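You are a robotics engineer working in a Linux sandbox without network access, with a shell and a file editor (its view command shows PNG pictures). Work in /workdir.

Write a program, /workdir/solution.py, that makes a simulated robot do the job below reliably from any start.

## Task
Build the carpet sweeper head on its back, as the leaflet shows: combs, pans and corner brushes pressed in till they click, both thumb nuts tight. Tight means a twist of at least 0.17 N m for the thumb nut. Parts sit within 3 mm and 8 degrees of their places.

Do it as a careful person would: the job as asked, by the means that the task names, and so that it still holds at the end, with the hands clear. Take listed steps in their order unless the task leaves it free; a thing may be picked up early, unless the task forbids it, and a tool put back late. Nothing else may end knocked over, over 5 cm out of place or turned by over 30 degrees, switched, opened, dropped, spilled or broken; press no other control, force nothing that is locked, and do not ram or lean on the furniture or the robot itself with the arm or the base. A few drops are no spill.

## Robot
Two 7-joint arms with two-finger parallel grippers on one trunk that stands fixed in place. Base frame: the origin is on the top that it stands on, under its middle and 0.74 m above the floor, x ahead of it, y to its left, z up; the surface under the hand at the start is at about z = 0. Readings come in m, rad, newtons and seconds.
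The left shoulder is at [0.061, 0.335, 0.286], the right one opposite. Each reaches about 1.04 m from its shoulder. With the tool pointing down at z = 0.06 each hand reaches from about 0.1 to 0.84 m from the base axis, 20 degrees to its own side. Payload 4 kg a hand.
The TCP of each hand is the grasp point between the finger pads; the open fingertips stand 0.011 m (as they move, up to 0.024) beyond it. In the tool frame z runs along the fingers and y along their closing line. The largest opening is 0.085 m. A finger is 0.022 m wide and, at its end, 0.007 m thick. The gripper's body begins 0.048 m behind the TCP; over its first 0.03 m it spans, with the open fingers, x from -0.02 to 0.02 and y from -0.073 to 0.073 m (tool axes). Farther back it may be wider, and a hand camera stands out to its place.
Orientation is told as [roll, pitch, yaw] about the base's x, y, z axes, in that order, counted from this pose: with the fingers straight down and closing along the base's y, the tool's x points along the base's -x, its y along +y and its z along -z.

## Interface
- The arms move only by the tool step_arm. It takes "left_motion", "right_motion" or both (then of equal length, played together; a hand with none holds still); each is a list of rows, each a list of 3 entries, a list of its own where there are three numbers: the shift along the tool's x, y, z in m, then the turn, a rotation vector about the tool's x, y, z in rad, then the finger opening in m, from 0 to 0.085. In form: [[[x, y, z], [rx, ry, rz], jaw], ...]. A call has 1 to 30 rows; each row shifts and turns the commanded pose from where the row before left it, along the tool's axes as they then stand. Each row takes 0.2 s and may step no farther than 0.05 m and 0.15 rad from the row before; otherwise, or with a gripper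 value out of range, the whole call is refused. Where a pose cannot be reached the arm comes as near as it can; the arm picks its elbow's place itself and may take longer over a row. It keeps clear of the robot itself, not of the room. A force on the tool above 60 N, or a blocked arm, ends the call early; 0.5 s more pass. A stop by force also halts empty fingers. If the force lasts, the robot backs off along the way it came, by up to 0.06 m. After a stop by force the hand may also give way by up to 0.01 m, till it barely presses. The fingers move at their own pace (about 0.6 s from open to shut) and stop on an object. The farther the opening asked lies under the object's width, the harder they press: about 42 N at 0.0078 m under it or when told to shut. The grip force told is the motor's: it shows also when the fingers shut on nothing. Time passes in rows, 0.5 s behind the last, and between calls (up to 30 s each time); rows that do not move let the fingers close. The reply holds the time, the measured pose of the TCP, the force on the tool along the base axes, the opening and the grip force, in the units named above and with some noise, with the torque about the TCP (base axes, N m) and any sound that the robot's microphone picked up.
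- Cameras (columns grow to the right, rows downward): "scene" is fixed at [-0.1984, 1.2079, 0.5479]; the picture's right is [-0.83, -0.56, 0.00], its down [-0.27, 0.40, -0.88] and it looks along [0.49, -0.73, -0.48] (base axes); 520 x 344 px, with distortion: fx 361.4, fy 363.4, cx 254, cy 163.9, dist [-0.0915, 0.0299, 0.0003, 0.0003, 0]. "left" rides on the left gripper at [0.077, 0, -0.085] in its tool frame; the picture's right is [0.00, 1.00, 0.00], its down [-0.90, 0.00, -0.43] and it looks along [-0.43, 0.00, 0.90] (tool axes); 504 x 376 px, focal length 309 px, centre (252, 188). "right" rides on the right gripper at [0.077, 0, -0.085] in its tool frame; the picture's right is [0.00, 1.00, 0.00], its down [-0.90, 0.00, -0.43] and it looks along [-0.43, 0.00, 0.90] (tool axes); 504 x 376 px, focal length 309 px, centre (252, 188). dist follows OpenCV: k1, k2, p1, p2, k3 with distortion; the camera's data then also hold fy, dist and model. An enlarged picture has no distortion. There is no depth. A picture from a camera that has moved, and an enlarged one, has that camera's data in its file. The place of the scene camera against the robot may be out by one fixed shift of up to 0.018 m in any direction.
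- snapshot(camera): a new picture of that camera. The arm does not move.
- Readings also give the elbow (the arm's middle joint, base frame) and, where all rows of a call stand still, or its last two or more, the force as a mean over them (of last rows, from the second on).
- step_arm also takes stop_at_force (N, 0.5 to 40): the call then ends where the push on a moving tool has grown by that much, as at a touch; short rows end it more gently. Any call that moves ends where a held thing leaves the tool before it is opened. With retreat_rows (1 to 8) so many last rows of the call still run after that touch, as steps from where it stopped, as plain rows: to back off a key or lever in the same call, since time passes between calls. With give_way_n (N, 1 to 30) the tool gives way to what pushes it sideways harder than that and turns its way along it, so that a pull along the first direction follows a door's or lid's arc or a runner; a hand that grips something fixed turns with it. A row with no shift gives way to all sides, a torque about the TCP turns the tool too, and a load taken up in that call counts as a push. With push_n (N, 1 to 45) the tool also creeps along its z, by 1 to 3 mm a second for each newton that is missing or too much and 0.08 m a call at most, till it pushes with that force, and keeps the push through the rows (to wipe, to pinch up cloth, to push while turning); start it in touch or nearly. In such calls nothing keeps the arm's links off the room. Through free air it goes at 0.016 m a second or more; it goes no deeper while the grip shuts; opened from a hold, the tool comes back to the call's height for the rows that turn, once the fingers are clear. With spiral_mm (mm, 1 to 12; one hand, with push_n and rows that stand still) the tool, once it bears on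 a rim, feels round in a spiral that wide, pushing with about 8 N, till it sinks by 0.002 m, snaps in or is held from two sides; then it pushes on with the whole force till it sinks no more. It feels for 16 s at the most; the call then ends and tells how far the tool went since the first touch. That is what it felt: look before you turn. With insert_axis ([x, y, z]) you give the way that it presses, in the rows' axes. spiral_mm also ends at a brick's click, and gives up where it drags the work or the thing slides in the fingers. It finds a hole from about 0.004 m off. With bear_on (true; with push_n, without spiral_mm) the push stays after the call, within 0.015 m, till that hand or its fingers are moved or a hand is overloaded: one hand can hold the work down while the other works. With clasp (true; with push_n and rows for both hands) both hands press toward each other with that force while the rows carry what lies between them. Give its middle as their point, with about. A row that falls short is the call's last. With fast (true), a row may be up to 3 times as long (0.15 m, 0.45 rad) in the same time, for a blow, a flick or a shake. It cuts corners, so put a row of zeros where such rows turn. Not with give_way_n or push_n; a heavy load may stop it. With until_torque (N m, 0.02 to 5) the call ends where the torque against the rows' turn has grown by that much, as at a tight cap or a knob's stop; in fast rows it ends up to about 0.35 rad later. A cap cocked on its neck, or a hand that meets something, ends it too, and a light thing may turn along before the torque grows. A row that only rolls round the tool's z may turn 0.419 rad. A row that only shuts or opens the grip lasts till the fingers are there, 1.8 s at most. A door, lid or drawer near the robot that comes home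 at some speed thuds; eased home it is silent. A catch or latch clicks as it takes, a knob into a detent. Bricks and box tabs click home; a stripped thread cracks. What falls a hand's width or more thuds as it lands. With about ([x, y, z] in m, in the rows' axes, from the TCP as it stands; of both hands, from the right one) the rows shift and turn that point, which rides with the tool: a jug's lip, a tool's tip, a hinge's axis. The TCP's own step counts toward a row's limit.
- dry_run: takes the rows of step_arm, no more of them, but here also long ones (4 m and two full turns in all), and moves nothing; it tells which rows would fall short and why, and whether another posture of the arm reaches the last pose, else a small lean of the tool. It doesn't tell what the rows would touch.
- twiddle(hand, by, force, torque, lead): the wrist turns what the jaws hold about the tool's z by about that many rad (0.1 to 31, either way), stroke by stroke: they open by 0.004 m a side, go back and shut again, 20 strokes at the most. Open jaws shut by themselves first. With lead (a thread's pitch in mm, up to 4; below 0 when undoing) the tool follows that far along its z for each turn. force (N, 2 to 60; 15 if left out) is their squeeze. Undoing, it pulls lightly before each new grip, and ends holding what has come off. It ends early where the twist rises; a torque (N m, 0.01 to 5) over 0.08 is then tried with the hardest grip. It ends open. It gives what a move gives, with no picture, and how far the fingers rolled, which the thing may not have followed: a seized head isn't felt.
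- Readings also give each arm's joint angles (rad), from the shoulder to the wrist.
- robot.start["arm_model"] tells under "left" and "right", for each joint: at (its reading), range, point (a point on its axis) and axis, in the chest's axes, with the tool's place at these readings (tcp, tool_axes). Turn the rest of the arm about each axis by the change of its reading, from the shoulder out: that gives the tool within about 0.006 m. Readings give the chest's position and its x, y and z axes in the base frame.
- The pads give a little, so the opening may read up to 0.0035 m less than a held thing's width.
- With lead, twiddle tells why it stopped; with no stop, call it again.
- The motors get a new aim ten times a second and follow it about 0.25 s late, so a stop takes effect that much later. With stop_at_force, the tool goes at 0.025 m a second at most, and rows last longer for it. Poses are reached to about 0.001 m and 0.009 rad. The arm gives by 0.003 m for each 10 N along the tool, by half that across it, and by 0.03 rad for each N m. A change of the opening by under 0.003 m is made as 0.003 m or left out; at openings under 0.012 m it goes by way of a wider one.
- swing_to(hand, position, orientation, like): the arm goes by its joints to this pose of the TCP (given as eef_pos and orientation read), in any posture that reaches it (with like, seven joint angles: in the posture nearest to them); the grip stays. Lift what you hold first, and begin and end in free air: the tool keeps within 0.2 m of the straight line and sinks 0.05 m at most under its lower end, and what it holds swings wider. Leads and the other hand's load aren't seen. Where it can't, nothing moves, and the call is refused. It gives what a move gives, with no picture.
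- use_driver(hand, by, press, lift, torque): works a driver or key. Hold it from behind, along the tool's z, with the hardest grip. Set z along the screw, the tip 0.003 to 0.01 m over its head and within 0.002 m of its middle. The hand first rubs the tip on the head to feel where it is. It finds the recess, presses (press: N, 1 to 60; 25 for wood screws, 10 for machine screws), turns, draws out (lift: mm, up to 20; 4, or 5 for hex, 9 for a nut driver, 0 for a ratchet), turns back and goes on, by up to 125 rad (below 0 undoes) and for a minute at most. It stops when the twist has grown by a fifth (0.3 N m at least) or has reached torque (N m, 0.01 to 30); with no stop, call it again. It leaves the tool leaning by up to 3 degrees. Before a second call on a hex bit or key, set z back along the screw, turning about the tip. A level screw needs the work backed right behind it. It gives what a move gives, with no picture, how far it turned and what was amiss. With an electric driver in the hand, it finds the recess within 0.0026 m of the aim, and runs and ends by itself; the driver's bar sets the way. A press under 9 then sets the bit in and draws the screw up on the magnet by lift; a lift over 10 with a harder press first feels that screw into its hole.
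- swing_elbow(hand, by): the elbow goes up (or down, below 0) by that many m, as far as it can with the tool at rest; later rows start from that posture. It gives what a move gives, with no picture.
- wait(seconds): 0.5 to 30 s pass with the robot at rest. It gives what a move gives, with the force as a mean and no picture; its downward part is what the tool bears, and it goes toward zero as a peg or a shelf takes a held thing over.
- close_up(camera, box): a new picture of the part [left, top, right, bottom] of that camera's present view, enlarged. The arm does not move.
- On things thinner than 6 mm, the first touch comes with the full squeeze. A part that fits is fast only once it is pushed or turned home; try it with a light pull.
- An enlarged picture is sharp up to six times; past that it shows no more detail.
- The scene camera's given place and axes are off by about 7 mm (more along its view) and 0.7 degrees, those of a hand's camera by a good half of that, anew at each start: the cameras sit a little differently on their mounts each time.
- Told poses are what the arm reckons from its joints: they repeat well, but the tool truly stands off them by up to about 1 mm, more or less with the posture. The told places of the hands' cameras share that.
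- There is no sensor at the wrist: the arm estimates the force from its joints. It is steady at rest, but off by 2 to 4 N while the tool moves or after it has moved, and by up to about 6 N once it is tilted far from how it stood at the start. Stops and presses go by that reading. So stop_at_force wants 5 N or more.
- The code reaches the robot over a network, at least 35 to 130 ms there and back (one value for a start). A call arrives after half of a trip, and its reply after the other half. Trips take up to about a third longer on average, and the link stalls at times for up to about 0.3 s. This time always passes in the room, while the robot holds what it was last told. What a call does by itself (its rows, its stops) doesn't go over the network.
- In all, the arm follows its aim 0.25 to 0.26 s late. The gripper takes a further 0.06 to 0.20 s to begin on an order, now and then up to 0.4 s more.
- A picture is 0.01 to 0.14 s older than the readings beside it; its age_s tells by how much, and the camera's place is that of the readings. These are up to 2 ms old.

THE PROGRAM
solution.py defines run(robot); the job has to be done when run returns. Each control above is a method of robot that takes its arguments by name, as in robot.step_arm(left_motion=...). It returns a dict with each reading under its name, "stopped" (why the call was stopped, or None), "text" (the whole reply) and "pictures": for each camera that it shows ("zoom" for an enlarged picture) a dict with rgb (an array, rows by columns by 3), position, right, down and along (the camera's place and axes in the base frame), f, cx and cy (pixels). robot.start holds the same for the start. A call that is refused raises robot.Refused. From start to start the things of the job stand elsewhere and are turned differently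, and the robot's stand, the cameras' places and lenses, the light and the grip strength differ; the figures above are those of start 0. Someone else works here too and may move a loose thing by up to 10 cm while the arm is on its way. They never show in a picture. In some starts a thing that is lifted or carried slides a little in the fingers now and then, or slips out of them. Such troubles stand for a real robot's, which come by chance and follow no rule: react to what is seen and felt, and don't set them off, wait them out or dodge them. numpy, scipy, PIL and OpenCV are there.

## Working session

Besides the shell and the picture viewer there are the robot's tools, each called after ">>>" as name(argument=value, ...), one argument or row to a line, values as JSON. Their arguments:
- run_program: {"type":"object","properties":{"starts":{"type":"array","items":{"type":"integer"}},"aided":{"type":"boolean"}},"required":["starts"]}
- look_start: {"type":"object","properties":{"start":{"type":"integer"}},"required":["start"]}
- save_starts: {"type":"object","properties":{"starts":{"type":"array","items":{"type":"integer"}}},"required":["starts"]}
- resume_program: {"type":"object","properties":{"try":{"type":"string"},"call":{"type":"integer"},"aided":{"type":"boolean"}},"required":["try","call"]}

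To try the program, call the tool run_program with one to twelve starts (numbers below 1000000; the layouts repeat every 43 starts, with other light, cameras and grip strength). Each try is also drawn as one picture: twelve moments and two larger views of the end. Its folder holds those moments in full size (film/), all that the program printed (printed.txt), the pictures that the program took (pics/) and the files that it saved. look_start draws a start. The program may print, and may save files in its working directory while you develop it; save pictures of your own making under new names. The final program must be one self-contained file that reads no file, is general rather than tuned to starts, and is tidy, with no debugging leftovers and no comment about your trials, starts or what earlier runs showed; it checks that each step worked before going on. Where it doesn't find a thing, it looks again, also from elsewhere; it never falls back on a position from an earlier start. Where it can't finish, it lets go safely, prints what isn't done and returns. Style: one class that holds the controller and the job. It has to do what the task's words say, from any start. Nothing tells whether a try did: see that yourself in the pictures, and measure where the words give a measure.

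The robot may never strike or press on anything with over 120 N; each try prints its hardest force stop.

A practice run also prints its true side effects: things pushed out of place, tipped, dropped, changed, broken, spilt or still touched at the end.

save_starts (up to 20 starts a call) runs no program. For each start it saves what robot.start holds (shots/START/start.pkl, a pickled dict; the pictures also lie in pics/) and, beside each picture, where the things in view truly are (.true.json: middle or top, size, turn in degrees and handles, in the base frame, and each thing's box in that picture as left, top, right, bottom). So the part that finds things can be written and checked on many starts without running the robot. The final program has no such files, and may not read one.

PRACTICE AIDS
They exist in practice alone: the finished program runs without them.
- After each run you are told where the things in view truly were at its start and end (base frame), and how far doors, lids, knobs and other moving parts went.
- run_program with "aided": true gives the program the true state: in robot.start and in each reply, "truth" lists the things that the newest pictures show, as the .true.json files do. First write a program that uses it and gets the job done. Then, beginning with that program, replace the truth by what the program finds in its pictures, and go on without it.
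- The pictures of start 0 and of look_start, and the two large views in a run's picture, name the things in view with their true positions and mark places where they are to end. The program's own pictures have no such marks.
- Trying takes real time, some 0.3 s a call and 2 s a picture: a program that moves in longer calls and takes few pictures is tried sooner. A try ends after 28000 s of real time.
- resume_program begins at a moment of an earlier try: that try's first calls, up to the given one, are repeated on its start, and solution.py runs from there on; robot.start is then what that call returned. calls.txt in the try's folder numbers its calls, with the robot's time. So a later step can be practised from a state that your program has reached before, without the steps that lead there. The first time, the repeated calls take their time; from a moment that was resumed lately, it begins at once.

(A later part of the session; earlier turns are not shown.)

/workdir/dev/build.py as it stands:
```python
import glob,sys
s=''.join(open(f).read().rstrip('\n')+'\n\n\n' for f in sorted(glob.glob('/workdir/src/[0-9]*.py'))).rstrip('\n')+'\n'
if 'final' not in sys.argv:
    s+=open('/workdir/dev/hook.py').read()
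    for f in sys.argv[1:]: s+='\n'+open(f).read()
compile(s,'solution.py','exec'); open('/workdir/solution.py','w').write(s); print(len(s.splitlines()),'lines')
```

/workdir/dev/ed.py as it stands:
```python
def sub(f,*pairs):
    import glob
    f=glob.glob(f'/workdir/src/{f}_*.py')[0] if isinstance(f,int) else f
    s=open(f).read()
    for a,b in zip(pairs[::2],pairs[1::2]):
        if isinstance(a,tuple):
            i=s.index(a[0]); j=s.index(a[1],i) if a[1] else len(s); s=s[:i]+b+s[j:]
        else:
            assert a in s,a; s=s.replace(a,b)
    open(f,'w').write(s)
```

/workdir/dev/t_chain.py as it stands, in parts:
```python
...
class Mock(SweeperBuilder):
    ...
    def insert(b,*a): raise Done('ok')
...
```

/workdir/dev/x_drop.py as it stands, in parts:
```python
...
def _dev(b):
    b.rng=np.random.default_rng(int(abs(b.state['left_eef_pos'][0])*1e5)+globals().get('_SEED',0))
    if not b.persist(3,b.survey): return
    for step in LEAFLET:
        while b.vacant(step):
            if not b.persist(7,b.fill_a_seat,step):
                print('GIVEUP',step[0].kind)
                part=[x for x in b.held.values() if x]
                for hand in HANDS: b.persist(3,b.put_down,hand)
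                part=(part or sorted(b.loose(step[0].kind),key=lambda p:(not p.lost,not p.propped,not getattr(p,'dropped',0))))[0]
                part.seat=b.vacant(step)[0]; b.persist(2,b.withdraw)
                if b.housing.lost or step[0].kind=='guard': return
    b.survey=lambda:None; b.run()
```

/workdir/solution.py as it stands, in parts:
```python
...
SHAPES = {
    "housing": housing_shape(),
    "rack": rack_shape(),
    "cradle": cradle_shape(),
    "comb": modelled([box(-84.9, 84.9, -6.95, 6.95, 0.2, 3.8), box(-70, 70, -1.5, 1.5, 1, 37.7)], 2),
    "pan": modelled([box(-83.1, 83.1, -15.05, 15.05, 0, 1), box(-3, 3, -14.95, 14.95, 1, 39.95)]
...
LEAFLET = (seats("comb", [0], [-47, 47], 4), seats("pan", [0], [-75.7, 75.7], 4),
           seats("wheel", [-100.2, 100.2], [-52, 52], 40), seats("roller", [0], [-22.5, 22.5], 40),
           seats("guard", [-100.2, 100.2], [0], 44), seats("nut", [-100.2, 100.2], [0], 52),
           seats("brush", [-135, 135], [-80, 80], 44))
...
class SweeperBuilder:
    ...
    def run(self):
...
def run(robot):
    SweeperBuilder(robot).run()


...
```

```bash
cd /workdir; python3 - <<'E'
import sys,re; sys.path.insert(0,'dev')
from ed import sub
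sub('dev/x_drop.py','''    for step in LEAFLET:
''','''    for step in [s for s in LEAFLET if s[0].kind in globals().get('_STEPS',SHAPES)]:
''','''    b.survey=lambda:None; b.run()''','''    global LEAFLET_
    for s in LEAFLET:
        if s[0].kind not in globals().get('_STEPS',SHAPES): s.clear()
    b.survey=lambda:None; b.run()''')
sub('dev/x_drop.py','    global LEAFLET_\n','')
E
echo "_STEPS=('guard','nut','brush'); _RATES=dict(guard=0,nut=1,brush=1); _LIFT=0.1; _SEED=1" > /tmp/cfg.py; python3 dev/build.py /tmp/cfg.py dev/x_log.py dev/x_drop.py; python3 -m py_compile solution.py && echo ok; cat dev/slim.sh
```

```text
2220 lines
ok
#!/bin/bash
rm -rf /workdir/runs/*/pics; du -sh /workdir/runs
```

>>> run_program(
  starts=[1,2,3,6,8,9,11,13,31,36,37,39],
  aided=true,
)

```text
start 1: the program ran to its end; ended at 1682 s after 844 calls; force stops 0; side effects: none; picture: runs/035_start1/film.png
truly, at the start (base frame, m): sweeper housing middle [0.268, 0.157, 0.03], turned 90.0 degrees; brush roller middle [0.157, 0.439, 0.028], turned -86.0 degrees; wheel guard middle [0.56, -0.195, 0.004], turned 1.0 degrees; brush roller middle [0.229, 0.443, 0.028], turned -86.0 degrees; wheel guard middle [0.332, -0.173, 0.004], turned 6.0 degrees; sweeper wheel middle [0.249, -0.031, 0.03], turned -93.0 degrees; sweeper wheel middle [0.246, -0.083, 0.03], turned -93.0 degrees; sweeper wheel middle [0.244, -0.135, 0.03], turned -93.0 degrees; sweeper wheel middle [0.24, -0.187, 0.03], turned -93.0 degrees; brush comb middle [0.439, 0.291, 0.019], turned -76.0 degrees; dust pan middle [0.34, 0.427, 0.02], turned -99.0 degrees; thumb nut middle [0.473, -0.397, 0.005], turned -67.0 degrees; brush comb middle [0.439, 0.037, 0.005], turned -113.0 degrees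; dust pan middle [0.522, 0.492, 0.02], turned -157.0 degrees; thumb nut middle [0.462, -0.276, 0.005], turned -84.0 degrees; corner brush middle [0.327, -0.051, 0.01], turned 74.0 degrees
truly, at the end (base frame, m): sweeper housing middle [0.26, 0.149, 0.03], turned 90.0 degrees; brush roller middle [0.157, 0.439, 0.028], turned -86.0 degrees; wheel guard middle [0.262, 0.249, 0.048], turned 90.0 degrees; brush roller middle [0.229, 0.443, 0.028], turned -86.0 degrees; wheel guard middle [0.26, 0.049, 0.048], turned 90.0 degrees; sweeper wheel middle [0.249, -0.031, 0.03], turned -93.0 degrees; sweeper wheel middle [0.245, -0.083, 0.03], turned -93.0 degrees; sweeper wheel middle [0.244, -0.135, 0.03], turned -93.0 degrees; sweeper wheel middle [0.24, -0.187, 0.03], turned -93.0 degrees; brush comb middle [0.439, 0.291, 0.019], turned -76.0 degrees; dust pan middle [0.34, 0.427, 0.02], turned -99.0 degrees; thumb nut middle [0.261, 0.249, 0.057], turned 141.0 degrees; brush comb middle [0.439, 0.037, 0.005], turned -113.0 degrees; dust pan middle [0.522, 0.492, 0.02], turned -157.0 degrees; thumb nut middle [0.26, 0.049, 0.057], turned 82.0 degrees; corner brush middle [0.181, 0.284, 0.054], turned 34.0 degrees
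# Trouble: the brush was dropped.
# FOUND brush v69-75 table zrow [0. 0. 1.] None
# INJ brush way6/17 [116. 146.  84.]
# Trouble: the brush was dropped.
# FOUND brush v84-94 table zrow [0. 1. 0.] None
# The sweeper head is built.
 real 2600

start 2: the program ran to its end; ended at 6200 s after 2963 calls; force stops 0; side effects: none; picture: runs/035_start2/film.png
truly, at the start (base frame, m): sweeper housing middle [0.276, 0.24, 0.03], turned 97.0 degrees; brush roller middle [0.218, 0.529, 0.028], turned -84.0 degrees; wheel guard middle [0.413, 0.008, 0.004], turned -97.0 degrees; brush roller middle [0.29, 0.537, 0.028], turned -84.0 degrees; wheel guard middle [0.403, -0.059, 0.004], turned -82.0 degrees; sweeper wheel middle [0.225, 0.002, 0.03], turned -93.0 degrees; sweeper wheel middle [0.223, -0.05, 0.03], turned -93.0 degrees; sweeper wheel middle [0.22, -0.102, 0.03], turned -93.0 degrees; sweeper wheel middle [0.217, -0.154, 0.03], turned -93.0 degrees; brush comb middle [0.437, 0.349, 0.019], turned -89.0 degrees; dust pan middle [0.374, 0.606, 0.02], turned -97.0 degrees; thumb nut middle [0.652, -0.14, 0.005], turned 32.0 degrees; brush comb middle [0.458, 0.154, 0.019], turned -83.0 degrees; dust pan middle [0.459, 0.592, 0.02], turned -98.0 degrees; thumb nut middle [0.6, -0.005, 0.005], turned -13.0 degrees; corner brush middle [0.419, -0.219, 0.01], turned -132.0 degrees
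truly, at the end (base frame, m): sweeper housing middle [0.276, 0.242, 0.03], turned 96.0 degrees; brush roller middle [0.218, 0.529, 0.028], turned -84.0 degrees; wheel guard middle [0.286, 0.142, 0.048], turned -84.0 degrees; brush roller middle [0.29, 0.537, 0.028], turned -84.0 degrees; wheel guard middle [0.266, 0.342, 0.048], turned -83.0 degrees; sweeper wheel middle [0.225, 0.002, 0.03], turned -93.0 degrees; sweeper wheel middle [0.223, -0.05, 0.03], turned -93.0 degrees; sweeper wheel middle [0.22, -0.102, 0.03], turned -93.0 degrees; sweeper wheel middle [0.217, -0.154, 0.03], turned -93.0 degrees; brush comb middle [0.437, 0.349, 0.019], turned -89.0 degrees; dust pan middle [0.374, 0.606, 0.02], turned -97.0 degrees; brush comb middle [0.459, 0.162, 0.019], turned -80.0 degrees; dust pan middle [0.459, 0.592, 0.02], turned -98.0 degrees; thumb nut middle [0.383, 0.437, 0.005], turned -133.0 degrees; corner brush middle [0.342, 0.385, 0.054], turned -44.0 degrees; corner brush middle [0.211, 0.1, 0.054], turned 93.0 degrees
# FOUND brush v393-423 table zrow [0. 0. 1.] None
# Trouble: the brush is out of reach.
# NOTFOUND brush v424-455 table zrow [0. 0. 1.] None
# Trouble: the brush was not found.
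# GIVEUP brush
# The sweeper head is built.
 real 7265

start 3: the program ran to its end; ended at 1708 s after 827 calls; force stops 0; side effects: none; picture: runs/035_start3/film.png
truly, at the start (base frame, m): sweeper housing middle [0.274, 0.61, 0.03], turned -88.0 degrees; brush roller middle [0.192, 0.936, 0.028], turned -90.0 degrees; wheel guard middle [0.325, 0.355, 0.004], turned -86.0 degrees; brush roller middle [0.264, 0.936, 0.028], turned -90.0 degrees; wheel guard middle [0.504, 0.303, 0.004], turned 39.0 degrees; sweeper wheel middle [0.183, 0.418, 0.03], turned -89.0 degrees; sweeper wheel middle [0.184, 0.366, 0.03], turned -89.0 degrees; sweeper wheel middle [0.185, 0.314, 0.03], turned -89.0 degrees; sweeper wheel middle [0.184, 0.262, 0.03], turned -89.0 degrees; brush comb middle [0.092, 0.653, 0.005], turned -75.0 degrees; dust pan middle [0.052, 0.87, 0.02], turned -94.0 degrees; thumb nut middle [0.176, 0.056, 0.005], turned 140.0 degrees; brush comb middle [0.415, 0.495, 0.019], turned -90.0 degrees; dust pan middle [0.355, 0.888, 0.02], turned -89.0 degrees; thumb nut middle [0.465, 0.143, 0.005], turned 51.0 degrees; corner brush middle [0.319, 0.411, 0.01], turned -97.0 degrees
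truly, at the end (base frame, m): sweeper housing middle [0.276, 0.61, 0.03], turned -87.0 degrees; brush roller middle [0.192, 0.936, 0.028], turned -90.0 degrees; wheel guard middle [0.281, 0.511, 0.048], turned -87.0 degrees; brush roller middle [0.264, 0.936, 0.028], turned -90.0 degrees; wheel guard middle [0.272, 0.71, 0.048], turned 93.0 degrees; sweeper wheel middle [0.183, 0.418, 0.03], turned -89.0 degrees; sweeper wheel middle [0.184, 0.366, 0.03], turned -89.0 degrees; sweeper wheel middle [0.185, 0.314, 0.03], turned -89.0 degrees; sweeper wheel middle [0.184, 0.262, 0.03], turned -89.0 degrees; brush comb middle [0.092, 0.653, 0.005], turned -75.0 degrees; dust pan middle [0.052, 0.87, 0.02], turned -94.0 degrees; thumb nut middle [0.271, 0.71, 0.057], turned -110.0 degrees; brush comb middle [0.415, 0.495, 0.019], turned -90.0 degrees; dust pan middle [0.355, 0.888, 0.02], turned -89.0 degrees; thumb nut middle [0.281, 0.51, 0.057], turned -162.0 degrees; corner brush middle [0.349, 0.749, 0.054], turned -66.0 degrees
# Trouble: the brush was dropped.
# FOUND brush v72-75 table zrow [ 0. -0. -1.] None
# INJ brush way8/8 [203. 470. 114.]
# Trouble: the brush was dropped.
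# FOUND brush v79-82 table zrow [0. 1. 0.] None
# The sweeper head is built.
 real 2518

start 6: the program ran to its end; ended at 2441 s after 1155 calls; force stops 0; side effects: none; picture: runs/035_start6/film.png
truly, at the start (base frame, m): sweeper housing middle [0.33, 0.267, 0.03], turned -87.0 degrees; brush roller middle [0.281, 0.573, 0.028], turned -59.0 degrees; wheel guard middle [0.371, -0.053, 0.004], turned -141.0 degrees; brush roller middle [0.342, 0.61, 0.028], turned -59.0 degrees; wheel guard middle [0.295, -0.247, 0.004], turned 135.0 degrees; sweeper wheel middle [0.256, 0.06, 0.03], turned -90.0 degrees; sweeper wheel middle [0.256, 0.008, 0.03], turned -90.0 degrees; sweeper wheel middle [0.256, -0.044, 0.03], turned -90.0 degrees; sweeper wheel middle [0.254, -0.096, 0.03], turned -90.0 degrees; brush comb middle [0.464, 0.335, 0.019], turned -93.0 degrees; dust pan middle [0.531, 0.593, 0.02], turned 71.0 degrees; brush comb middle [0.465, 0.145, 0.019], turned -90.0 degrees; dust pan middle [0.447, 0.55, 0.02], turned -90.0 degrees; thumb nut middle [0.544, -0.135, 0.005], turned 86.0 degrees; corner brush middle [0.131, 0.231, 0.01], turned 59.0 degrees; corner brush middle [0.52, -0.026, 0.01], turned -100.0 degrees
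truly, at the end (base frame, m): sweeper housing middle [0.329, 0.268, 0.03], turned -91.0 degrees; brush roller middle [0.281, 0.573, 0.028], turned -59.0 degrees; wheel guard middle [0.331, 0.369, 0.048], turned -92.0 degrees; brush roller middle [0.342, 0.61, 0.028], turned -59.0 degrees; wheel guard middle [0.326, 0.169, 0.048], turned -92.0 degrees; sweeper wheel middle [0.256, 0.06, 0.03], turned -90.0 degrees; sweeper wheel middle [0.256, 0.008, 0.03], turned -90.0 degrees; sweeper wheel middle [0.256, -0.044, 0.03], turned -90.0 degrees; sweeper wheel middle [0.254, -0.096, 0.03], turned -90.0 degrees; brush comb middle [0.464, 0.335, 0.019], turned -93.0 degrees; dust pan middle [0.531, 0.593, 0.02], turned 71.0 degrees; brush comb middle [0.465, 0.145, 0.019], turned -90.0 degrees; dust pan middle [0.447, 0.552, 0.02], turned -89.0 degrees; thumb nut middle [0.326, 0.168, 0.057], turned -119.0 degrees; corner brush middle [0.215, 0.239, 0.014], turned 98.0 degrees; corner brush middle [0.405, 0.131, 0.054], turned -100.0 degrees
# Trouble: the fingers did not shut on the housing.
# Trouble: the fingers did not shut on the housing.
# Trouble: the fingers did not shut on the housing.
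# GIVEUP brush
# Trouble: the brush can't be gripped that way.
# The sweeper head is built.
 real 3502

start 8: the program ran to its end; ended at 3993 s after 2364 calls; force stops 0; side effects: none; picture: runs/035_start8/film.png
truly, at the start (base frame, m): sweeper housing middle [0.277, 0.27, 0.03], turned -84.0 degrees; brush roller middle [0.15, 0.557, 0.028], turned -71.0 degrees; wheel guard middle [0.405, 0.018, 0.004], turned -90.0 degrees; brush roller middle [0.218, 0.58, 0.028], turned -71.0 degrees; wheel guard middle [0.585, -0.114, 0.004], turned 160.0 degrees; sweeper wheel middle [0.258, 0.038, 0.03], turned -94.0 degrees; sweeper wheel middle [0.255, -0.013, 0.03], turned -94.0 degrees; sweeper wheel middle [0.251, -0.065, 0.03], turned -94.0 degrees; sweeper wheel middle [0.247, -0.117, 0.03], turned -94.0 degrees; brush comb middle [0.477, 0.352, 0.019], turned -101.0 degrees; dust pan middle [0.355, 0.594, 0.02], turned -78.0 degrees; thumb nut middle [0.436, -0.046, 0.005], turned 48.0 degrees; brush comb middle [0.446, 0.145, 0.005], turned 84.0 degrees; dust pan middle [0.554, 0.628, 0.02], turned 56.0 degrees; thumb nut middle [0.155, 0.079, 0.005], turned -102.0 degrees; corner brush middle [0.39, -0.121, 0.01], turned -15.0 degrees
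truly, at the end (base frame, m): sweeper housing middle [0.269, 0.275, 0.03], turned -87.0 degrees; brush roller middle [0.15, 0.557, 0.028], turned -71.0 degrees; wheel guard middle [0.264, 0.374, 0.048], turned -86.0 degrees; brush roller middle [0.218, 0.58, 0.028], turned -71.0 degrees; wheel guard middle [0.274, 0.176, 0.048], turned -101.0 degrees; sweeper wheel middle [0.258, 0.038, 0.03], turned -94.0 degrees; sweeper wheel middle [0.255, -0.013, 0.03], turned -94.0 degrees; sweeper wheel middle [0.251, -0.065, 0.03], turned -94.0 degrees; sweeper wheel middle [0.247, -0.117, 0.03], turned -94.0 degrees; brush comb middle [0.477, 0.352, 0.019], turned -101.0 degrees; dust pan middle [0.355, 0.594, 0.02], turned -78.0 degrees; thumb nut middle [0.436, -0.046, 0.005], turned 48.0 degrees; brush comb middle [0.446, 0.145, 0.005], turned 84.0 degrees; dust pan middle [0.554, 0.628, 0.02], turned 56.0 degrees; thumb nut middle [0.274, 0.175, 0.057], turned -135.0 degrees; corner brush middle [0.342, 0.414, 0.054], turned 48.0 degrees
# Trouble: the brush does not go into its seat.
# Trouble: the brush does not go into its seat.
# Trouble: the brush does not go into its seat.
# Trouble: the brush does not go into its seat.
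# GIVEUP brush
# The sweeper head is built.
 real 5902

start 9: the program ran to its end; ended at 1898 s after 966 calls; force stops 0; side effects: none; picture: runs/035_start9/film.png
truly, at the start (base frame, m): sweeper housing middle [0.32, 0.236, 0.03], turned -91.0 degrees; brush roller middle [0.157, 0.58, 0.028], turned -111.0 degrees; wheel guard middle [0.404, 0.035, 0.004], turned -85.0 degrees; wheel guard middle [0.374, -0.297, 0.004], turned 118.0 degrees; sweeper wheel middle [0.253, 0.01, 0.03], turned -93.0 degrees; sweeper wheel middle [0.251, -0.041, 0.03], turned -93.0 degrees; sweeper wheel middle [0.248, -0.093, 0.03], turned -93.0 degrees; sweeper wheel middle [0.244, -0.145, 0.03], turned -93.0 degrees; brush comb middle [0.469, 0.365, 0.005], turned 84.0 degrees; thumb nut middle [0.479, -0.08, 0.005], turned -82.0 degrees; dust pan middle [0.476, 0.584, 0.02], turned 84.0 degrees; corner brush middle [0.633, -0.056, 0.01], turned 49.0 degrees; corner brush middle [0.182, -0.224, 0.01], turned -104.0 degrees; corner brush middle [0.547, -0.086, 0.01], turned -166.0 degrees; corner brush middle [0.474, -0.194, 0.01], turned 137.0 degrees; sweeper leaflet middle [0.609, 0.25, 0.133], turned -90.0 degrees
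truly, at the end (base frame, m): sweeper housing middle [0.311, 0.237, 0.03], turned -89.0 degrees; brush roller middle [0.157, 0.58, 0.028], turned -111.0 degrees; wheel guard middle [0.311, 0.337, 0.048], turned -89.0 degrees; wheel guard middle [0.313, 0.138, 0.048], turned 92.0 degrees; sweeper wheel middle [0.253, 0.01, 0.03], turned -93.0 degrees; sweeper wheel middle [0.251, -0.041, 0.03], turned -93.0 degrees; sweeper wheel middle [0.248, -0.093, 0.03], turned -93.0 degrees; sweeper wheel middle [0.244, -0.145, 0.03], turned -93.0 degrees; brush comb middle [0.469, 0.365, 0.005], turned 84.0 degrees; thumb nut middle [0.426, 0.329, 0.012], turned -43.0 degrees; brush comb middle [0.146, 0.126, 0.005], turned -112.0 degrees; dust pan middle [0.476, 0.584, 0.02], turned 84.0 degrees; thumb nut middle [0.246, 0.271, 0.016], turned 76.0 degrees; corner brush middle [0.389, 0.373, 0.054], turned -79.0 degrees; corner brush middle [0.232, 0.102, 0.054], turned -57.0 degrees; corner brush middle [0.392, 0.103, 0.054], turned 11.0 degrees
# Trouble: the brush was dropped.
# FOUND brush v186-189 table zrow [0. 0. 1.] ([1.0, -0.0, -1.0], 0.01, 0)
# INJ brush way11/19 [397. 216. 111.]
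# Trouble: the brush was dropped.
# FOUND brush v193-196 table zrow [ 0. -0. -1.] None
# The sweeper head is built.
 real 2220

start 11: the program ran to its end; ended at 2239 s after 1008 calls; force stops 0; side effects: none; picture: runs/035_start11/film.png
truly, at the start (base frame, m): sweeper housing middle [0.268, 0.147, 0.03], turned -83.0 degrees; brush roller middle [0.189, 0.467, 0.028], turned -70.0 degrees; wheel guard middle [0.371, -0.09, 0.004], turned -93.0 degrees; brush roller middle [0.257, 0.492, 0.028], turned -70.0 degrees; wheel guard middle [0.41, -0.143, 0.004], turned -88.0 degrees; sweeper wheel middle [0.241, -0.062, 0.03], turned -90.0 degrees; sweeper wheel middle [0.241, -0.114, 0.03], turned -90.0 degrees; sweeper wheel middle [0.241, -0.166, 0.03], turned -90.0 degrees; sweeper wheel middle [0.24, -0.218, 0.03], turned -90.0 degrees; brush comb middle [0.46, 0.277, 0.005], turned 72.0 degrees; dust pan middle [0.401, 0.469, 0.02], turned -88.0 degrees; brush comb middle [0.429, 0.037, 0.005], turned -95.0 degrees; dust pan middle [0.551, 0.517, 0.02], turned 87.0 degrees; thumb nut middle [0.528, -0.102, 0.005], turned -39.0 degrees; corner brush middle [0.324, -0.202, 0.01], turned 149.0 degrees; corner brush middle [0.421, -0.302, 0.01], turned -7.0 degrees
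truly, at the end (base frame, m): sweeper housing middle [0.246, 0.109, 0.03], turned -80.0 degrees; brush roller middle [0.189, 0.467, 0.028], turned -70.0 degrees; wheel guard middle [0.264, 0.011, 0.048], turned -80.0 degrees; brush roller middle [0.257, 0.492, 0.028], turned -70.0 degrees; wheel guard middle [0.229, 0.207, 0.048], turned -80.0 degrees; sweeper wheel middle [0.241, -0.062, 0.03], turned -90.0 degrees; sweeper wheel middle [0.241, -0.114, 0.03], turned -90.0 degrees; sweeper wheel middle [0.241, -0.166, 0.03], turned -90.0 degrees; sweeper wheel middle [0.24, -0.218, 0.03], turned -90.0 degrees; brush comb middle [0.46, 0.277, 0.005], turned 72.0 degrees; dust pan middle [0.401, 0.469, 0.02], turned -88.0 degrees; thumb nut middle [0.264, 0.01, 0.057], turned -3.0 degrees; brush comb middle [0.429, 0.036, 0.005], turned -95.0 degrees; dust pan middle [0.551, 0.517, 0.02], turned 87.0 degrees; thumb nut middle [0.325, 0.059, 0.009], turned -15.0 degrees; corner brush middle [0.191, -0.038, 0.054], turned 125.0 degrees
# Trouble: the fingers did not shut on the housing.
# GIVEUP brush
# Trouble: the fingers did not shut on the housing.
# Trouble: the fingers did not shut on the housing.
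# Trouble: the fingers did not shut on the housing.
# The sweeper head is built.
 real 4528

start 13: the program ran to its end; ended at 1445 s after 755 calls; force stops 0; side effects: none; picture: runs/035_start13/film.png
truly, at the start (base frame, m): sweeper housing middle [0.231, 0.555, 0.03], turned 82.0 degrees; wheel guard middle [0.386, 0.312, 0.004], turned -93.0 degrees; brush roller middle [0.286, 0.838, 0.028], turned -98.0 degrees; wheel guard middle [0.56, 0.22, 0.004], turned 152.0 degrees; sweeper wheel middle [0.25, 0.322, 0.03], turned -97.0 degrees; sweeper wheel middle [0.244, 0.27, 0.03], turned -97.0 degrees; sweeper wheel middle [0.238, 0.219, 0.03], turned -97.0 degrees; sweeper wheel middle [0.231, 0.167, 0.03], turned -97.0 degrees; brush comb middle [0.406, 0.626, 0.019], turned -77.0 degrees; dust pan middle [0.387, 0.836, 0.02], turned -90.0 degrees; thumb nut middle [0.387, 0.229, 0.005], turned 62.0 degrees; brush comb middle [0.457, 0.433, 0.005], turned 88.0 degrees; dust pan middle [0.516, 0.899, 0.02], turned 36.0 degrees; thumb nut middle [0.392, 0.009, 0.005], turned -36.0 degrees; corner brush middle [0.146, 0.232, 0.01], turned -145.0 degrees; corner brush middle [0.058, 0.136, 0.01], turned 141.0 degrees
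truly, at the end (base frame, m): sweeper housing middle [0.232, 0.553, 0.03], turned 83.0 degrees; wheel guard middle [0.244, 0.652, 0.048], turned -97.0 degrees; brush roller middle [0.286, 0.838, 0.028], turned -98.0 degrees; wheel guard middle [0.22, 0.454, 0.048], turned -97.0 degrees; sweeper wheel middle [0.25, 0.322, 0.03], turned -97.0 degrees; sweeper wheel middle [0.244, 0.27, 0.03], turned -97.0 degrees; sweeper wheel middle [0.238, 0.219, 0.03], turned -97.0 degrees; sweeper wheel middle [0.233, 0.167, 0.03], turned -97.0 degrees; brush comb middle [0.406, 0.626, 0.019], turned -77.0 degrees; dust pan middle [0.387, 0.836, 0.02], turned -90.0 degrees; thumb nut middle [0.244, 0.652, 0.057], turned -170.0 degrees; brush comb middle [0.457, 0.433, 0.005], turned 88.0 degrees; dust pan middle [0.516, 0.899, 0.02], turned 36.0 degrees; thumb nut middle [0.392, 0.009, 0.005], turned -36.0 degrees; corner brush middle [0.136, 0.428, 0.054], turned -169.0 degrees; corner brush middle [0.294, 0.409, 0.054], turned -91.0 degrees
# Trouble: the brush was dropped.
# FOUND brush v71-74 table zrow [ 0. -0. -1.] ([0.0, 0.0, -1.0], 0.01, 180)
# INJ brush lift [145. 232.  47.]
# Trouble: the brush was dropped.
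# FOUND brush v78-81 table zrow [0. 0. 1.] ([-0.0, -1.0, -1.0], 0.01, 0)
# The sweeper head is built.
 real 2096

start 31: the program ran to its end; ended at 5516 s after 2603 calls; force stops 0; side effects: none; picture: runs/035_start31/film.png
truly, at the start (base frame, m): sweeper housing middle [0.325, -0.17, 0.03], turned -96.0 degrees; wheel guard middle [0.342, -0.691, 0.004], turned 50.0 degrees; brush roller middle [0.362, 0.186, 0.028], turned -73.0 degrees; wheel guard middle [0.394, -0.449, 0.004], turned -90.0 degrees; sweeper wheel middle [0.252, -0.377, 0.03], turned -92.0 degrees; sweeper wheel middle [0.251, -0.428, 0.03], turned -92.0 degrees; sweeper wheel middle [0.249, -0.48, 0.03], turned -92.0 degrees; sweeper wheel middle [0.246, -0.532, 0.03], turned -92.0 degrees; brush comb middle [0.465, -0.055, 0.019], turned -90.0 degrees; dust pan middle [0.076, 0.126, 0.02], turned -83.0 degrees; thumb nut middle [0.114, -0.54, 0.005], turned 39.0 degrees; brush comb middle [0.104, -0.162, 0.005], turned -83.0 degrees; dust pan middle [0.542, 0.203, 0.02], turned 105.0 degrees; thumb nut middle [0.112, -0.432, 0.005], turned 75.0 degrees; corner brush middle [0.33, -0.373, 0.01], turned -46.0 degrees; corner brush middle [0.508, -0.427, 0.01], turned -92.0 degrees
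truly, at the end (base frame, m): sweeper housing middle [0.356, -0.175, 0.03], turned -93.0 degrees; wheel guard middle [0.361, -0.075, 0.048], turned -77.0 degrees; brush roller middle [0.362, 0.186, 0.028], turned -73.0 degrees; wheel guard middle [0.352, -0.275, 0.048], turned -42.0 degrees; sweeper wheel middle [0.252, -0.377, 0.03], turned -92.0 degrees; sweeper wheel middle [0.251, -0.428, 0.03], turned -92.0 degrees; sweeper wheel middle [0.249, -0.48, 0.03], turned -92.0 degrees; sweeper wheel middle [0.246, -0.532, 0.03], turned -92.0 degrees; brush comb middle [0.47, -0.055, 0.019], turned -88.0 degrees; dust pan middle [0.076, 0.126, 0.02], turned -83.0 degrees; thumb nut middle [0.352, -0.275, 0.057], turned 85.0 degrees; brush comb middle [0.104, -0.162, 0.005], turned -83.0 degrees; dust pan middle [0.542, 0.203, 0.02], turned 105.0 degrees; thumb nut middle [0.362, -0.075, 0.057], turned 79.0 degrees; corner brush middle [0.43, -0.151, 0.018], turned -12.0 degrees; corner brush middle [0.51, -0.426, 0.01], turned -89.0 degrees
# Trouble: the fingers met something at the brush.
# Trouble: the fingers met something at the brush.
# Trouble: the fingers met something at the brush.
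# Trouble: the fingers met something at the brush.
# GIVEUP brush
# The sweeper head is built.
 real 6966

start 36: the program ran to its end; ended at 3945 s after 2194 calls; force stops 0; side effects: none; picture: runs/035_start36/film.png
truly, at the start (base frame, m): sweeper housing middle [0.243, 0.234, 0.03], turned -89.0 degrees; brush roller middle [0.178, 0.581, 0.028], turned -112.0 degrees; wheel guard middle [0.597, -0.072, 0.004], turned 146.0 degrees; brush roller middle [0.245, 0.554, 0.028], turned -112.0 degrees; wheel guard middle [0.436, -0.047, 0.004], turned -92.0 degrees; sweeper wheel middle [0.251, 0.024, 0.03], turned -109.0 degrees; sweeper wheel middle [0.234, -0.025, 0.03], turned -109.0 degrees; sweeper wheel middle [0.218, -0.074, 0.03], turned -109.0 degrees; brush comb middle [0.435, 0.353, 0.005], turned -78.0 degrees; dust pan middle [0.377, 0.562, 0.02], turned -102.0 degrees; thumb nut middle [0.393, 0.013, 0.005], turned -100.0 degrees; brush comb middle [0.437, 0.152, 0.005], turned -113.0 degrees; dust pan middle [0.563, 0.575, 0.02], turned -131.0 degrees; thumb nut middle [0.436, -0.228, 0.005], turned 80.0 degrees; corner brush middle [0.376, -0.109, 0.01], turned -150.0 degrees; corner brush middle [0.318, -0.178, 0.01], turned -69.0 degrees
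truly, at the end (base frame, m): sweeper housing middle [0.223, 0.247, 0.03], turned -98.0 degrees; brush roller middle [0.178, 0.581, 0.028], turned -112.0 degrees; wheel guard middle [0.237, 0.347, 0.048], turned -81.0 degrees; brush roller middle [0.245, 0.554, 0.028], turned -112.0 degrees; wheel guard middle [0.209, 0.149, 0.048], turned -97.0 degrees; sweeper wheel middle [0.251, 0.024, 0.03], turned -109.0 degrees; sweeper wheel middle [0.234, -0.025, 0.03], turned -109.0 degrees; sweeper wheel middle [0.218, -0.074, 0.03], turned -109.0 degrees; brush comb middle [0.435, 0.353, 0.005], turned -78.0 degrees; dust pan middle [0.376, 0.562, 0.02], turned -102.0 degrees; thumb nut middle [0.209, 0.148, 0.057], turned -91.0 degrees; brush comb middle [0.437, 0.152, 0.005], turned -113.0 degrees; dust pan middle [0.563, 0.575, 0.02], turned -131.0 degrees; thumb nut middle [0.237, 0.346, 0.057], turned -88.0 degrees; corner brush middle [0.283, 0.102, 0.054], turned -45.0 degrees; corner brush middle [0.163, 0.392, 0.054], turned 146.0 degrees
# Trouble: the brush does not go into its seat.
# Trouble: the brush does not go into its seat.
# Trouble: the brush does not go into its seat.
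# Trouble: the brush does not go into its seat.
# GIVEUP brush
# The sweeper head is built.
 real 5995

start 37: the program ran to its end; ended at 2582 s after 1473 calls; force stops 0; side effects: none; picture: runs/035_start37/film.png
truly, at the start (base frame, m): sweeper housing middle [0.266, 0.103, 0.03], turned -93.0 degrees; brush roller middle [0.173, 0.443, 0.028], turned -97.0 degrees; wheel guard middle [0.34, -0.135, 0.004], turned -90.0 degrees; wheel guard middle [0.377, -0.195, 0.004], turned -96.0 degrees; sweeper wheel middle [0.212, -0.129, 0.03], turned -98.0 degrees; sweeper wheel middle [0.205, -0.18, 0.03], turned -98.0 degrees; sweeper wheel middle [0.198, -0.232, 0.03], turned -98.0 degrees; sweeper wheel middle [0.189, -0.283, 0.03], turned -98.0 degrees; dust pan middle [0.322, 0.443, 0.02], turned -95.0 degrees; thumb nut middle [0.463, -0.133, 0.005], turned -151.0 degrees; brush comb middle [0.401, 0.009, 0.019], turned -87.0 degrees; dust pan middle [0.523, 0.468, 0.02], turned 15.0 degrees; thumb nut middle [0.336, -0.383, 0.005], turned 54.0 degrees; corner brush middle [0.493, -0.38, 0.01], turned -22.0 degrees; corner brush middle [0.36, -0.307, 0.01], turned -105.0 degrees; corner brush middle [0.301, -0.289, 0.01], turned -143.0 degrees
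truly, at the end (base frame, m): sweeper housing middle [0.253, 0.096, 0.03], turned -87.0 degrees; brush roller middle [0.173, 0.443, 0.028], turned -97.0 degrees; wheel guard middle [0.247, 0.196, 0.048], turned -59.0 degrees; brush roller middle [0.245, 0.434, 0.028], turned -97.0 degrees; wheel guard middle [0.258, -0.004, 0.048], turned -87.0 degrees; sweeper wheel middle [0.212, -0.129, 0.03], turned -98.0 degrees; sweeper wheel middle [0.205, -0.18, 0.03], turned -98.0 degrees; sweeper wheel middle [0.198, -0.232, 0.03], turned -98.0 degrees; sweeper wheel middle [0.189, -0.283, 0.03], turned -98.0 degrees; brush comb middle [0.042, 0.173, 0.005], turned 99.0 degrees; thumb nut middle [0.248, 0.196, 0.057], turned -99.0 degrees; brush comb middle [0.401, 0.009, 0.019], turned -87.0 degrees; dust pan middle [0.523, 0.468, 0.02], turned 15.0 degrees; thumb nut middle [0.258, -0.004, 0.057], turned -152.0 degrees; corner brush middle [0.167, 0.227, 0.054], turned -93.0 degrees; corner brush middle [0.34, -0.035, 0.054], turned -30.0 degrees
# Trouble: the brush does not go into its seat.
# Trouble: the brush does not go into its seat.
# Trouble: the brush does not go into its seat.
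# Trouble: the brush does not go into its seat.
# GIVEUP brush
# The sweeper head is built.
 real 3715

start 39: the program ran to its end; ended at 2240 s after 1077 calls; force stops 0; side effects: none; picture: runs/035_start39/film.png
truly, at the start (base frame, m): sweeper housing middle [0.293, 0.264, 0.03], turned -93.0 degrees; brush roller middle [0.173, 0.564, 0.028], turned -112.0 degrees; wheel guard middle [0.379, -0.013, 0.004], turned -169.0 degrees; brush roller middle [0.24, 0.537, 0.028], turned -112.0 degrees; wheel guard middle [0.541, -0.219, 0.004], turned 87.0 degrees; sweeper wheel middle [0.26, 0.002, 0.03], turned -103.0 degrees; sweeper wheel middle [0.249, -0.048, 0.03], turned -103.0 degrees; sweeper wheel middle [0.237, -0.099, 0.03], turned -103.0 degrees; sweeper wheel middle [0.225, -0.149, 0.03], turned -103.0 degrees; brush comb middle [0.426, 0.326, 0.019], turned -90.0 degrees; dust pan middle [0.343, 0.615, 0.02], turned 88.0 degrees; thumb nut middle [0.445, -0.291, 0.005], turned -132.0 degrees; brush comb middle [0.448, 0.115, 0.019], turned -88.0 degrees; dust pan middle [0.518, 0.547, 0.02], turned 96.0 degrees; corner brush middle [0.613, -0.102, 0.01], turned 40.0 degrees; corner brush middle [0.45, -0.13, 0.01], turned -19.0 degrees
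truly, at the end (base frame, m): sweeper housing middle [0.296, 0.263, 0.03], turned -87.0 degrees; brush roller middle [0.173, 0.564, 0.028], turned -112.0 degrees; wheel guard middle [0.289, 0.362, 0.048], turned -91.0 degrees; brush roller middle [0.24, 0.537, 0.028], turned -112.0 degrees; wheel guard middle [0.301, 0.163, 0.048], turned 93.0 degrees; sweeper wheel middle [0.26, 0.002, 0.03], turned -103.0 degrees; sweeper wheel middle [0.249, -0.048, 0.03], turned -103.0 degrees; sweeper wheel middle [0.237, -0.099, 0.03], turned -103.0 degrees; sweeper wheel middle [0.225, -0.149, 0.03], turned -103.0 degrees; brush comb middle [0.426, 0.314, 0.019], turned -91.0 degrees; dust pan middle [0.343, 0.615, 0.02], turned 88.0 degrees; thumb nut middle [0.302, 0.163, 0.057], turned 165.0 degrees; brush comb middle [0.448, 0.115, 0.019], turned -88.0 degrees; dust pan middle [0.518, 0.547, 0.02], turned 96.0 degrees; thumb nut middle [0.29, 0.363, 0.057], turned -143.0 degrees; corner brush middle [0.208, 0.393, 0.054], turned -7.0 degrees
# Trouble: the brush was dropped.
# FOUND brush v89-92 table zrow [ 0. -0. -1.] None
# INJ brush way7/20 [300.  42. 112.]
# Trouble: the brush was dropped.
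# FOUND brush v96-99 table zrow [0. 0. 1.] None
# The sweeper head is built.
 real 3625
```

```bash
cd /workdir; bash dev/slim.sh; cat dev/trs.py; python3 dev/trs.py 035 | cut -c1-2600
```

```text
3.1G	/workdir/runs
import sys,re,glob
# trs.py RUNNO [starts] : compact story of each start
for d in sorted(glob.glob(f'/workdir/runs/{sys.argv[1]}_start*')):
    if len(sys.argv)>2 and d.split('start')[1] not in sys.argv[2:]: continue
    print('==',d.split('/')[-1]); o='';v=c=0; last=None; n=0
    for l in open(d+'/log.txt'):
        m=re.match(r'c(\d+)( view (\d+))?',l)
        if m: c=m[1]; v=m[3] or v; continue
        l=l.strip()
        if l.startswith('# INJ'): print(o[:420]) if o else 0; w=l.split(); o=f'{w[2]} {w[3]} v{v}:'; last=None
        elif 'was dropped' in l: pass
        elif l.startswith(('# FOUND','# NOTFOUND')):
            m=re.match(r'# (\w+) \w+ (\S+) (\w+) zrow \[(.*?)\] (.*)',l); e=re.findall(r'-?[\d.]+',m[5])
            s=f" {'F' if m[1]=='FOUND' else 'NOTF'}[{m[2]} {m[3]} {float(m[4].split()[2]):.2f}"+(f" e{max(abs(float(x)) for x in e[:3]):.0f} z{float(e[3])*1e3:.0f}]" if e else ' ?]')
            if n<2: o+=s
        elif l.startswith('# Trouble') or l.startswith(('# GIVEUP','Traceback','# Not done')):
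            s=l[2:].replace('Trouble: ','').replace('the ','').rstrip('.')
            n=n+1 if s==last else 0; last=s
            o+=f' | v{v} c{c} {s}' if not n else '+'
        elif l.startswith('#    lower'): w=l.split(); o+=' ok' if w[3]=='True' else f' miss{l.split()[-1].rstrip("]")}'; n=0
    print(o[:900])
== 035_start1
 ok ok
nut way20/25 v23: F[v24-27 table 1.00 e0 z5]
nut lift v30: F[v31-34 table 1.00 e0 z5] ok ok
brush way0/4 v49: F[v50-53 table 1.00 e1 z10] ok
brush way18/19 v61: F[v62-65 table 0.00 e1 z14]
brush way12/29 v68: F[v69-75 table 1.00 ?] ok
brush way6/17 v83: F[v84-94 table 0.00 ?] ok ok
== 035_start11
 ok ok
nut way1/8 v23: F[v24-27 table 1.00 e0 z5] ok
nut way9/14 v36: F[v37-40 table 1.00 e1 z5] | v43 c310 nut slipped out of left hand F[v44-47 table 1.00 e4 z9] | v47 c325 nut is out of reach F[v48-52 table 1.00 e4 z9]+ F[v53-56 table 1.00 e4 z9]+++ | v64 c384 GIVEUP nut
brush way11/12 v67: F[v68-71 table 0.00 ?]
brush way0/12 v74: F[v75-78 table 1.00 e1 z10] ok
brush way9/13 v86: F[v87-90 table 0.00 ?]
brush way10/26 v93: F[v94-97 table -1.00 ?] miss-2.1 miss0.7 | v109 c637 brush has slid too far in fingers miss miss0.9+ ok | v126 c769 brush slipped out of left hand F[v127-130 table 0.00 ?] | v135 c818 brush is not in its place F[v136-139 table 1.00 e1 z10] ok | v144 c866 brush is out of reach F[v145-148 prop 0.31 ?] | v150 c899 fingers did not shut on housing+++++ | v160 c966 GIVEUP brush | v162 c977 fingers did not shut on housing++
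== 035_start13
 | v10 c40 guard is not in its place F[v11-14 table 1.00 e1 z4] ok ok | v28 c124 fingers did not shut on housing++++++ | v40 c195 GIVEUP nut
nut way4/14 v43: F[v44-47 table 1.00 e1 z5] ok
brush way13/15 v56: F[v57-60 table 0.00 ?]
brush way16/23 v63: F[v64-67 table 0.00 ?]
brush way9/32 v70: F[v71-74 table -1.00 e1 z10]
brush lift v77: F[v78-81 table 1.00 e1 z10] ok ok ok ok
== 035_start2
 ok ok
nut way29/31 v23: F[v24-27 table 1.00 e0 z5]
nut way10/19 v30: F[v31-34 table 1.00 e0 z5] ok | v39 c399 nut spins freely, as it does when upside down | v57 c538 nut gets no nearer to its seat+++ | v111 c965 GIVEUP nut | v129 c1093 nut gets no nearer to its seat++++++ | v237 c1958 GIVEUP nut
brush way9/11 v240: F[v241-244 table -1.00 ?]
brush way13/13 v247: F[v248-251 table -1.00 ?]
brush way0/11 v254: F[v255-258 table 1.00 ?] ok
brush way7/13 v266: F[v267-270 table 1.00 ?] ok ok | v292 c2261 brush is out of reach F[v293-296 table 1.00 ?]+ F[v297-325 table 1.00 ?]++ | v392 c2678 brush was not found F[v393-423 table 1.00 ?] | v423 c2827 brush is out of reach NOTF[v424-455 table 1.00 ?] | v455 c2960 brush was not found | v455 c2960 GIVEUP brush
== 035_start3
 ok ok
nut way11/15 v23: F[v24-27 table 1.00 e1 z5] ok
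nut lift v36: F[v37-40 table 1.00 e0 z5] ok
brush way5/23 v52: F[v53-56 table 1.00 ?] ok
brush way2/10 v64: F[v65-68 table 0.00 e1 z14]
brush way20/16 v71: F[v72-75 table -1.00 ?]
brush way8/8 v78: F[v79-82 table 0.00 ?] ok ok ok
== 035_start31
 ok ok
nut way2/13 v23: F[v24-27 table 1.00 e0 z5] ok | v35 c207 fingers did not shut on nut F[v36-39 prop 1.00 e1 z57] ok
nut way27/31 v51: NOTF[v52-76 table 1.00 e110 z16] | v76 c437 nut was not found F[v77-82 prop 0.22 e2 z16] | v83 c465 nut can't be gripped that way ok | v94 c687 nut spins freely, as it does when upside down | v102 c745 fingers met something at nut ok NOTF[v115-157 table 1.00 e258 z10] | v157 c1115 brush was not found NOTF[v158-197 table 1.00 e258 z10]+ NOTF[v198-237 table 1.00 e258 z10]+++++ | v400 c2092 GIVEUP brus
brush way5/11 v403: F[v404-407 table -1.00 e33 z10]
brush lift v410: F[v411-414 table 1.00 e109 z10] ok
brush way10/14 v422: F[v423-429 table 0.00 e8 z18] | v435 c2266 left arm can't be unfolded+ miss8.2 miss8.2 miss miss8.1 miss9.2 miss8.1 | v450 c2372 brush does not go into its seat miss8.2 miss8.2 miss miss miss8.2 miss9.6+ ok | v472 c2515 fingers met something at brush++++++ | v484 c2590 GIVEUP brush
== 035_start36
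 ok ok
nut way12/14 v23: F[v24-27 table 1.00 e0 z5] ok
nut way19/21 v36: F[v37-40 table 1.00 e1 z5] | v42 c299 fingers did not shut on nut | v43 c304 nut is not in its place F[v44-47 table 1.00 ?] ok | v55 c466 fingers did not shut on nut F[v56-59 prop 1.00 e1 z57] ok | v67 c715 nut spins freely, as it does when upside down ok
brush way2/10 v85: F[v86-89 table -1.00 ?]
brush way4/8 v92: F[v93-96 table 1.00 e1 z10] ok
brush way8/17 v104: F[v105-108 table 0.00 ?]
brush way5/21 v111: F[v112-115 table -1.00 ?] | v121 c1160 brush slipped out of right hand F[v122-125 table -1.00 ?] ok | v139 c1269 brush is not seen between fingers miss miss8.3 miss8.2 miss10.3 miss9.1 miss | v160 c1406 brush does not go into its seat ok miss8.1 miss8.4 miss8.6 miss8.5 miss8.6 miss8.3+ miss8.3 miss7.9 miss7.9 miss miss8.2 miss7.9+ miss7.9 miss7.9 miss7.8 miss miss7.8 miss7.5+ miss7.9 miss miss8.1 miss8.1 miss8.2 miss8.4+ miss miss7.6 miss9.4 miss7.6 miss7.5 miss7.8+ miss8.2 miss8.2 miss10.3 miss8.3 miss8.5 miss8.4+ miss8.4 miss8.1 miss8.2 miss10.2 miss miss10.2+ | v279 c2187 GIVEUP brush
== 035_start37
 ok ok
nut lift v23: F[v24-27 table 1.00 e0 z5] ok
nut way0/13 v36: F[v37-40 table 1.00 e1 z5] ok
brush way8/23 v52: F[v53-56 table -1.00 e1 z10]
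brush way1/11 v59: F[v60-63 table 1.00 e1 z10] ok
brush way22/12 v71: F[v72-75 table 0.00 ?]
brush way19/21 v78: F[v79-82 table -1.00 ?] ok ok miss miss8.3 miss miss8.3 miss8.7 miss8.4 | v125 c913 brush does not go into its seat miss7.9 miss miss7.7 miss9.6 miss9.9 miss+ miss7.8 miss7.9 miss9.6 miss7.9 miss7.9 miss7.7+ miss8.2 miss8.1 miss8.2 miss miss8.4 miss8.2+ miss7.6 miss8.1 miss9.7 miss7.9 miss7.7 miss7.6+ miss8.1 miss7.9 miss miss9.2 miss9.8 miss8.1+ miss7.5 miss7.4 miss8.9 miss7.6 miss7.4 miss7.4+ | v215 c1466 GIVEUP brush
== 035_start39
 ok ok
nut way33/20 v23: F[v24-27 table 1.00 e0 z5] ok
nut way2/19 v39: F[v40-43 table 1.00 e0 z5] ok | v51 c521 nut spins freely, as it does when upside down ok
brush lift v66: F[v67-70 table 1.00 ?] ok
brush way12/20 v78: F[v79-82 prop -0.83 e2 z59]
brush way35/28 v88: F[v89-92 table -1.00 ?]
brush way7/20 v95: F[v96-99 table 1.00 ?] ok ok ok
== 035_start6
 ok ok
nut lift v23: F[v24-27 table 1.00 e0 z5] | v30 c129 nut slipped out of right hand F[v31-34 table 1.00 e0 z5] ok
nut way9/10 v43: NOTF[v44-59 table 1.00 e114 z13] | v59 c380 nut was not found NOTF[v60-75 table 1.00 e114 z13]+ NOTF[v76-91 table 1.00 e114 z13]+++ | v135 c717 nut is out of reach | v135 c717 GIVEUP nut
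brush way4/11 v138: F[v139-142 table 0.00 ?]
brush way7/17 v145: F[v146-149 table 1.00 e1 z10] ok
brush way25/25 v157: F[v158-161 table 0.00 ?]
brush way7/21 v164: F[v165-171 prop 0.21 e10 z14] | v173 c908 fingers did not shut on housing++++ | v181 c973 GIVEUP brush ok | v196 c1073 brush can't be gripped that way ok
== 035_start8
 ok ok | v22 c98 fingers did not shut on housing++++++ | v34 c181 GIVEUP nut
nut way9/6 v37: F[v38-41 table 0.00 e0 z12] ok | v55 c472 nut spins freely, as it does when upside down ok
brush way9/13 v73: F[v74-77 table 0.00 ?]
brush way3/15 v80: F[v81-84 table 0.00 ?] | v86 c766 brush is not in its place F[v87-90 table 1.00 e1 z10]
brush way5/12 v93: F[v94-97 table 0.00 e1 z14]
brush way5/13 v100: F[v101-104 table -1.00 ?] ok miss8.2 miss8.6 miss8.6 miss10.5 miss10.7 miss10.7 | v130 c1009 brush does not go into its seat miss7.4 miss7.6 miss7.5 miss7.7 miss7.5 miss7.7+ miss8.2 miss8.1 miss8.2 miss10.4 miss8.5 miss8.4+ miss7.9 miss7.6 miss9.1 miss7.8 miss7.6 miss7.8+ miss7.8 miss8.3 miss7.8 miss8.2 miss10.2 miss10.1+ miss7.3 miss7.7 miss9.7 miss7.8 miss7.6 miss7.7+ ok ok miss miss miss8.1 miss miss8.1 miss+ miss7.4 miss7.8 miss7.7 miss8.9 miss7.9 miss+ miss miss miss8.2 miss miss8.3 miss7.7+ miss miss7.6 miss9.9 miss7.8 miss8.1 miss+ miss miss8.5 miss8.6 miss10.4 miss8.1 miss10.6+ miss7.8 miss miss8.1 miss miss miss9.7+ miss8.1 miss8.3 miss8.2 miss10.4 miss10.6 miss8.5+ | v332 c2358 GIVEUP brush
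== 035_start9
 ok ok
nut way13/16 v23: F[v24-27 table 0.00 e4 z12]
nut way7/12 v30: NOTF[v31-56 table 0.99 e98 z16] | v56 c243 nut was not found NOTF[v57-79 table 0.99 e98 z16]+ NOTF[v80-105 table 0.99 e98 z16]+++ | v142 c594 GIVEUP nut | v143 c600 nut is not in its place F[v144-147 prop -0.01 e10 z12] | v149 c625 fingers did not shut on housing+ | v153 c650 fingers did not shut on nut+ | v156 c667 nut can't be gripped that way | v158 c677 fingers did not shut on nut | v158 c677 GIV
brush way6/20 v161: F[v162-165 table 1.00 e1 z10] ok
brush lift v173: F[v174-177 table 1.00 e1 z10] ok
brush way17/22 v185: F[v186-189 table 1.00 e1 z10]
brush way11/19 v192: F[v193-196 table -1.00 ?] ok ok
```

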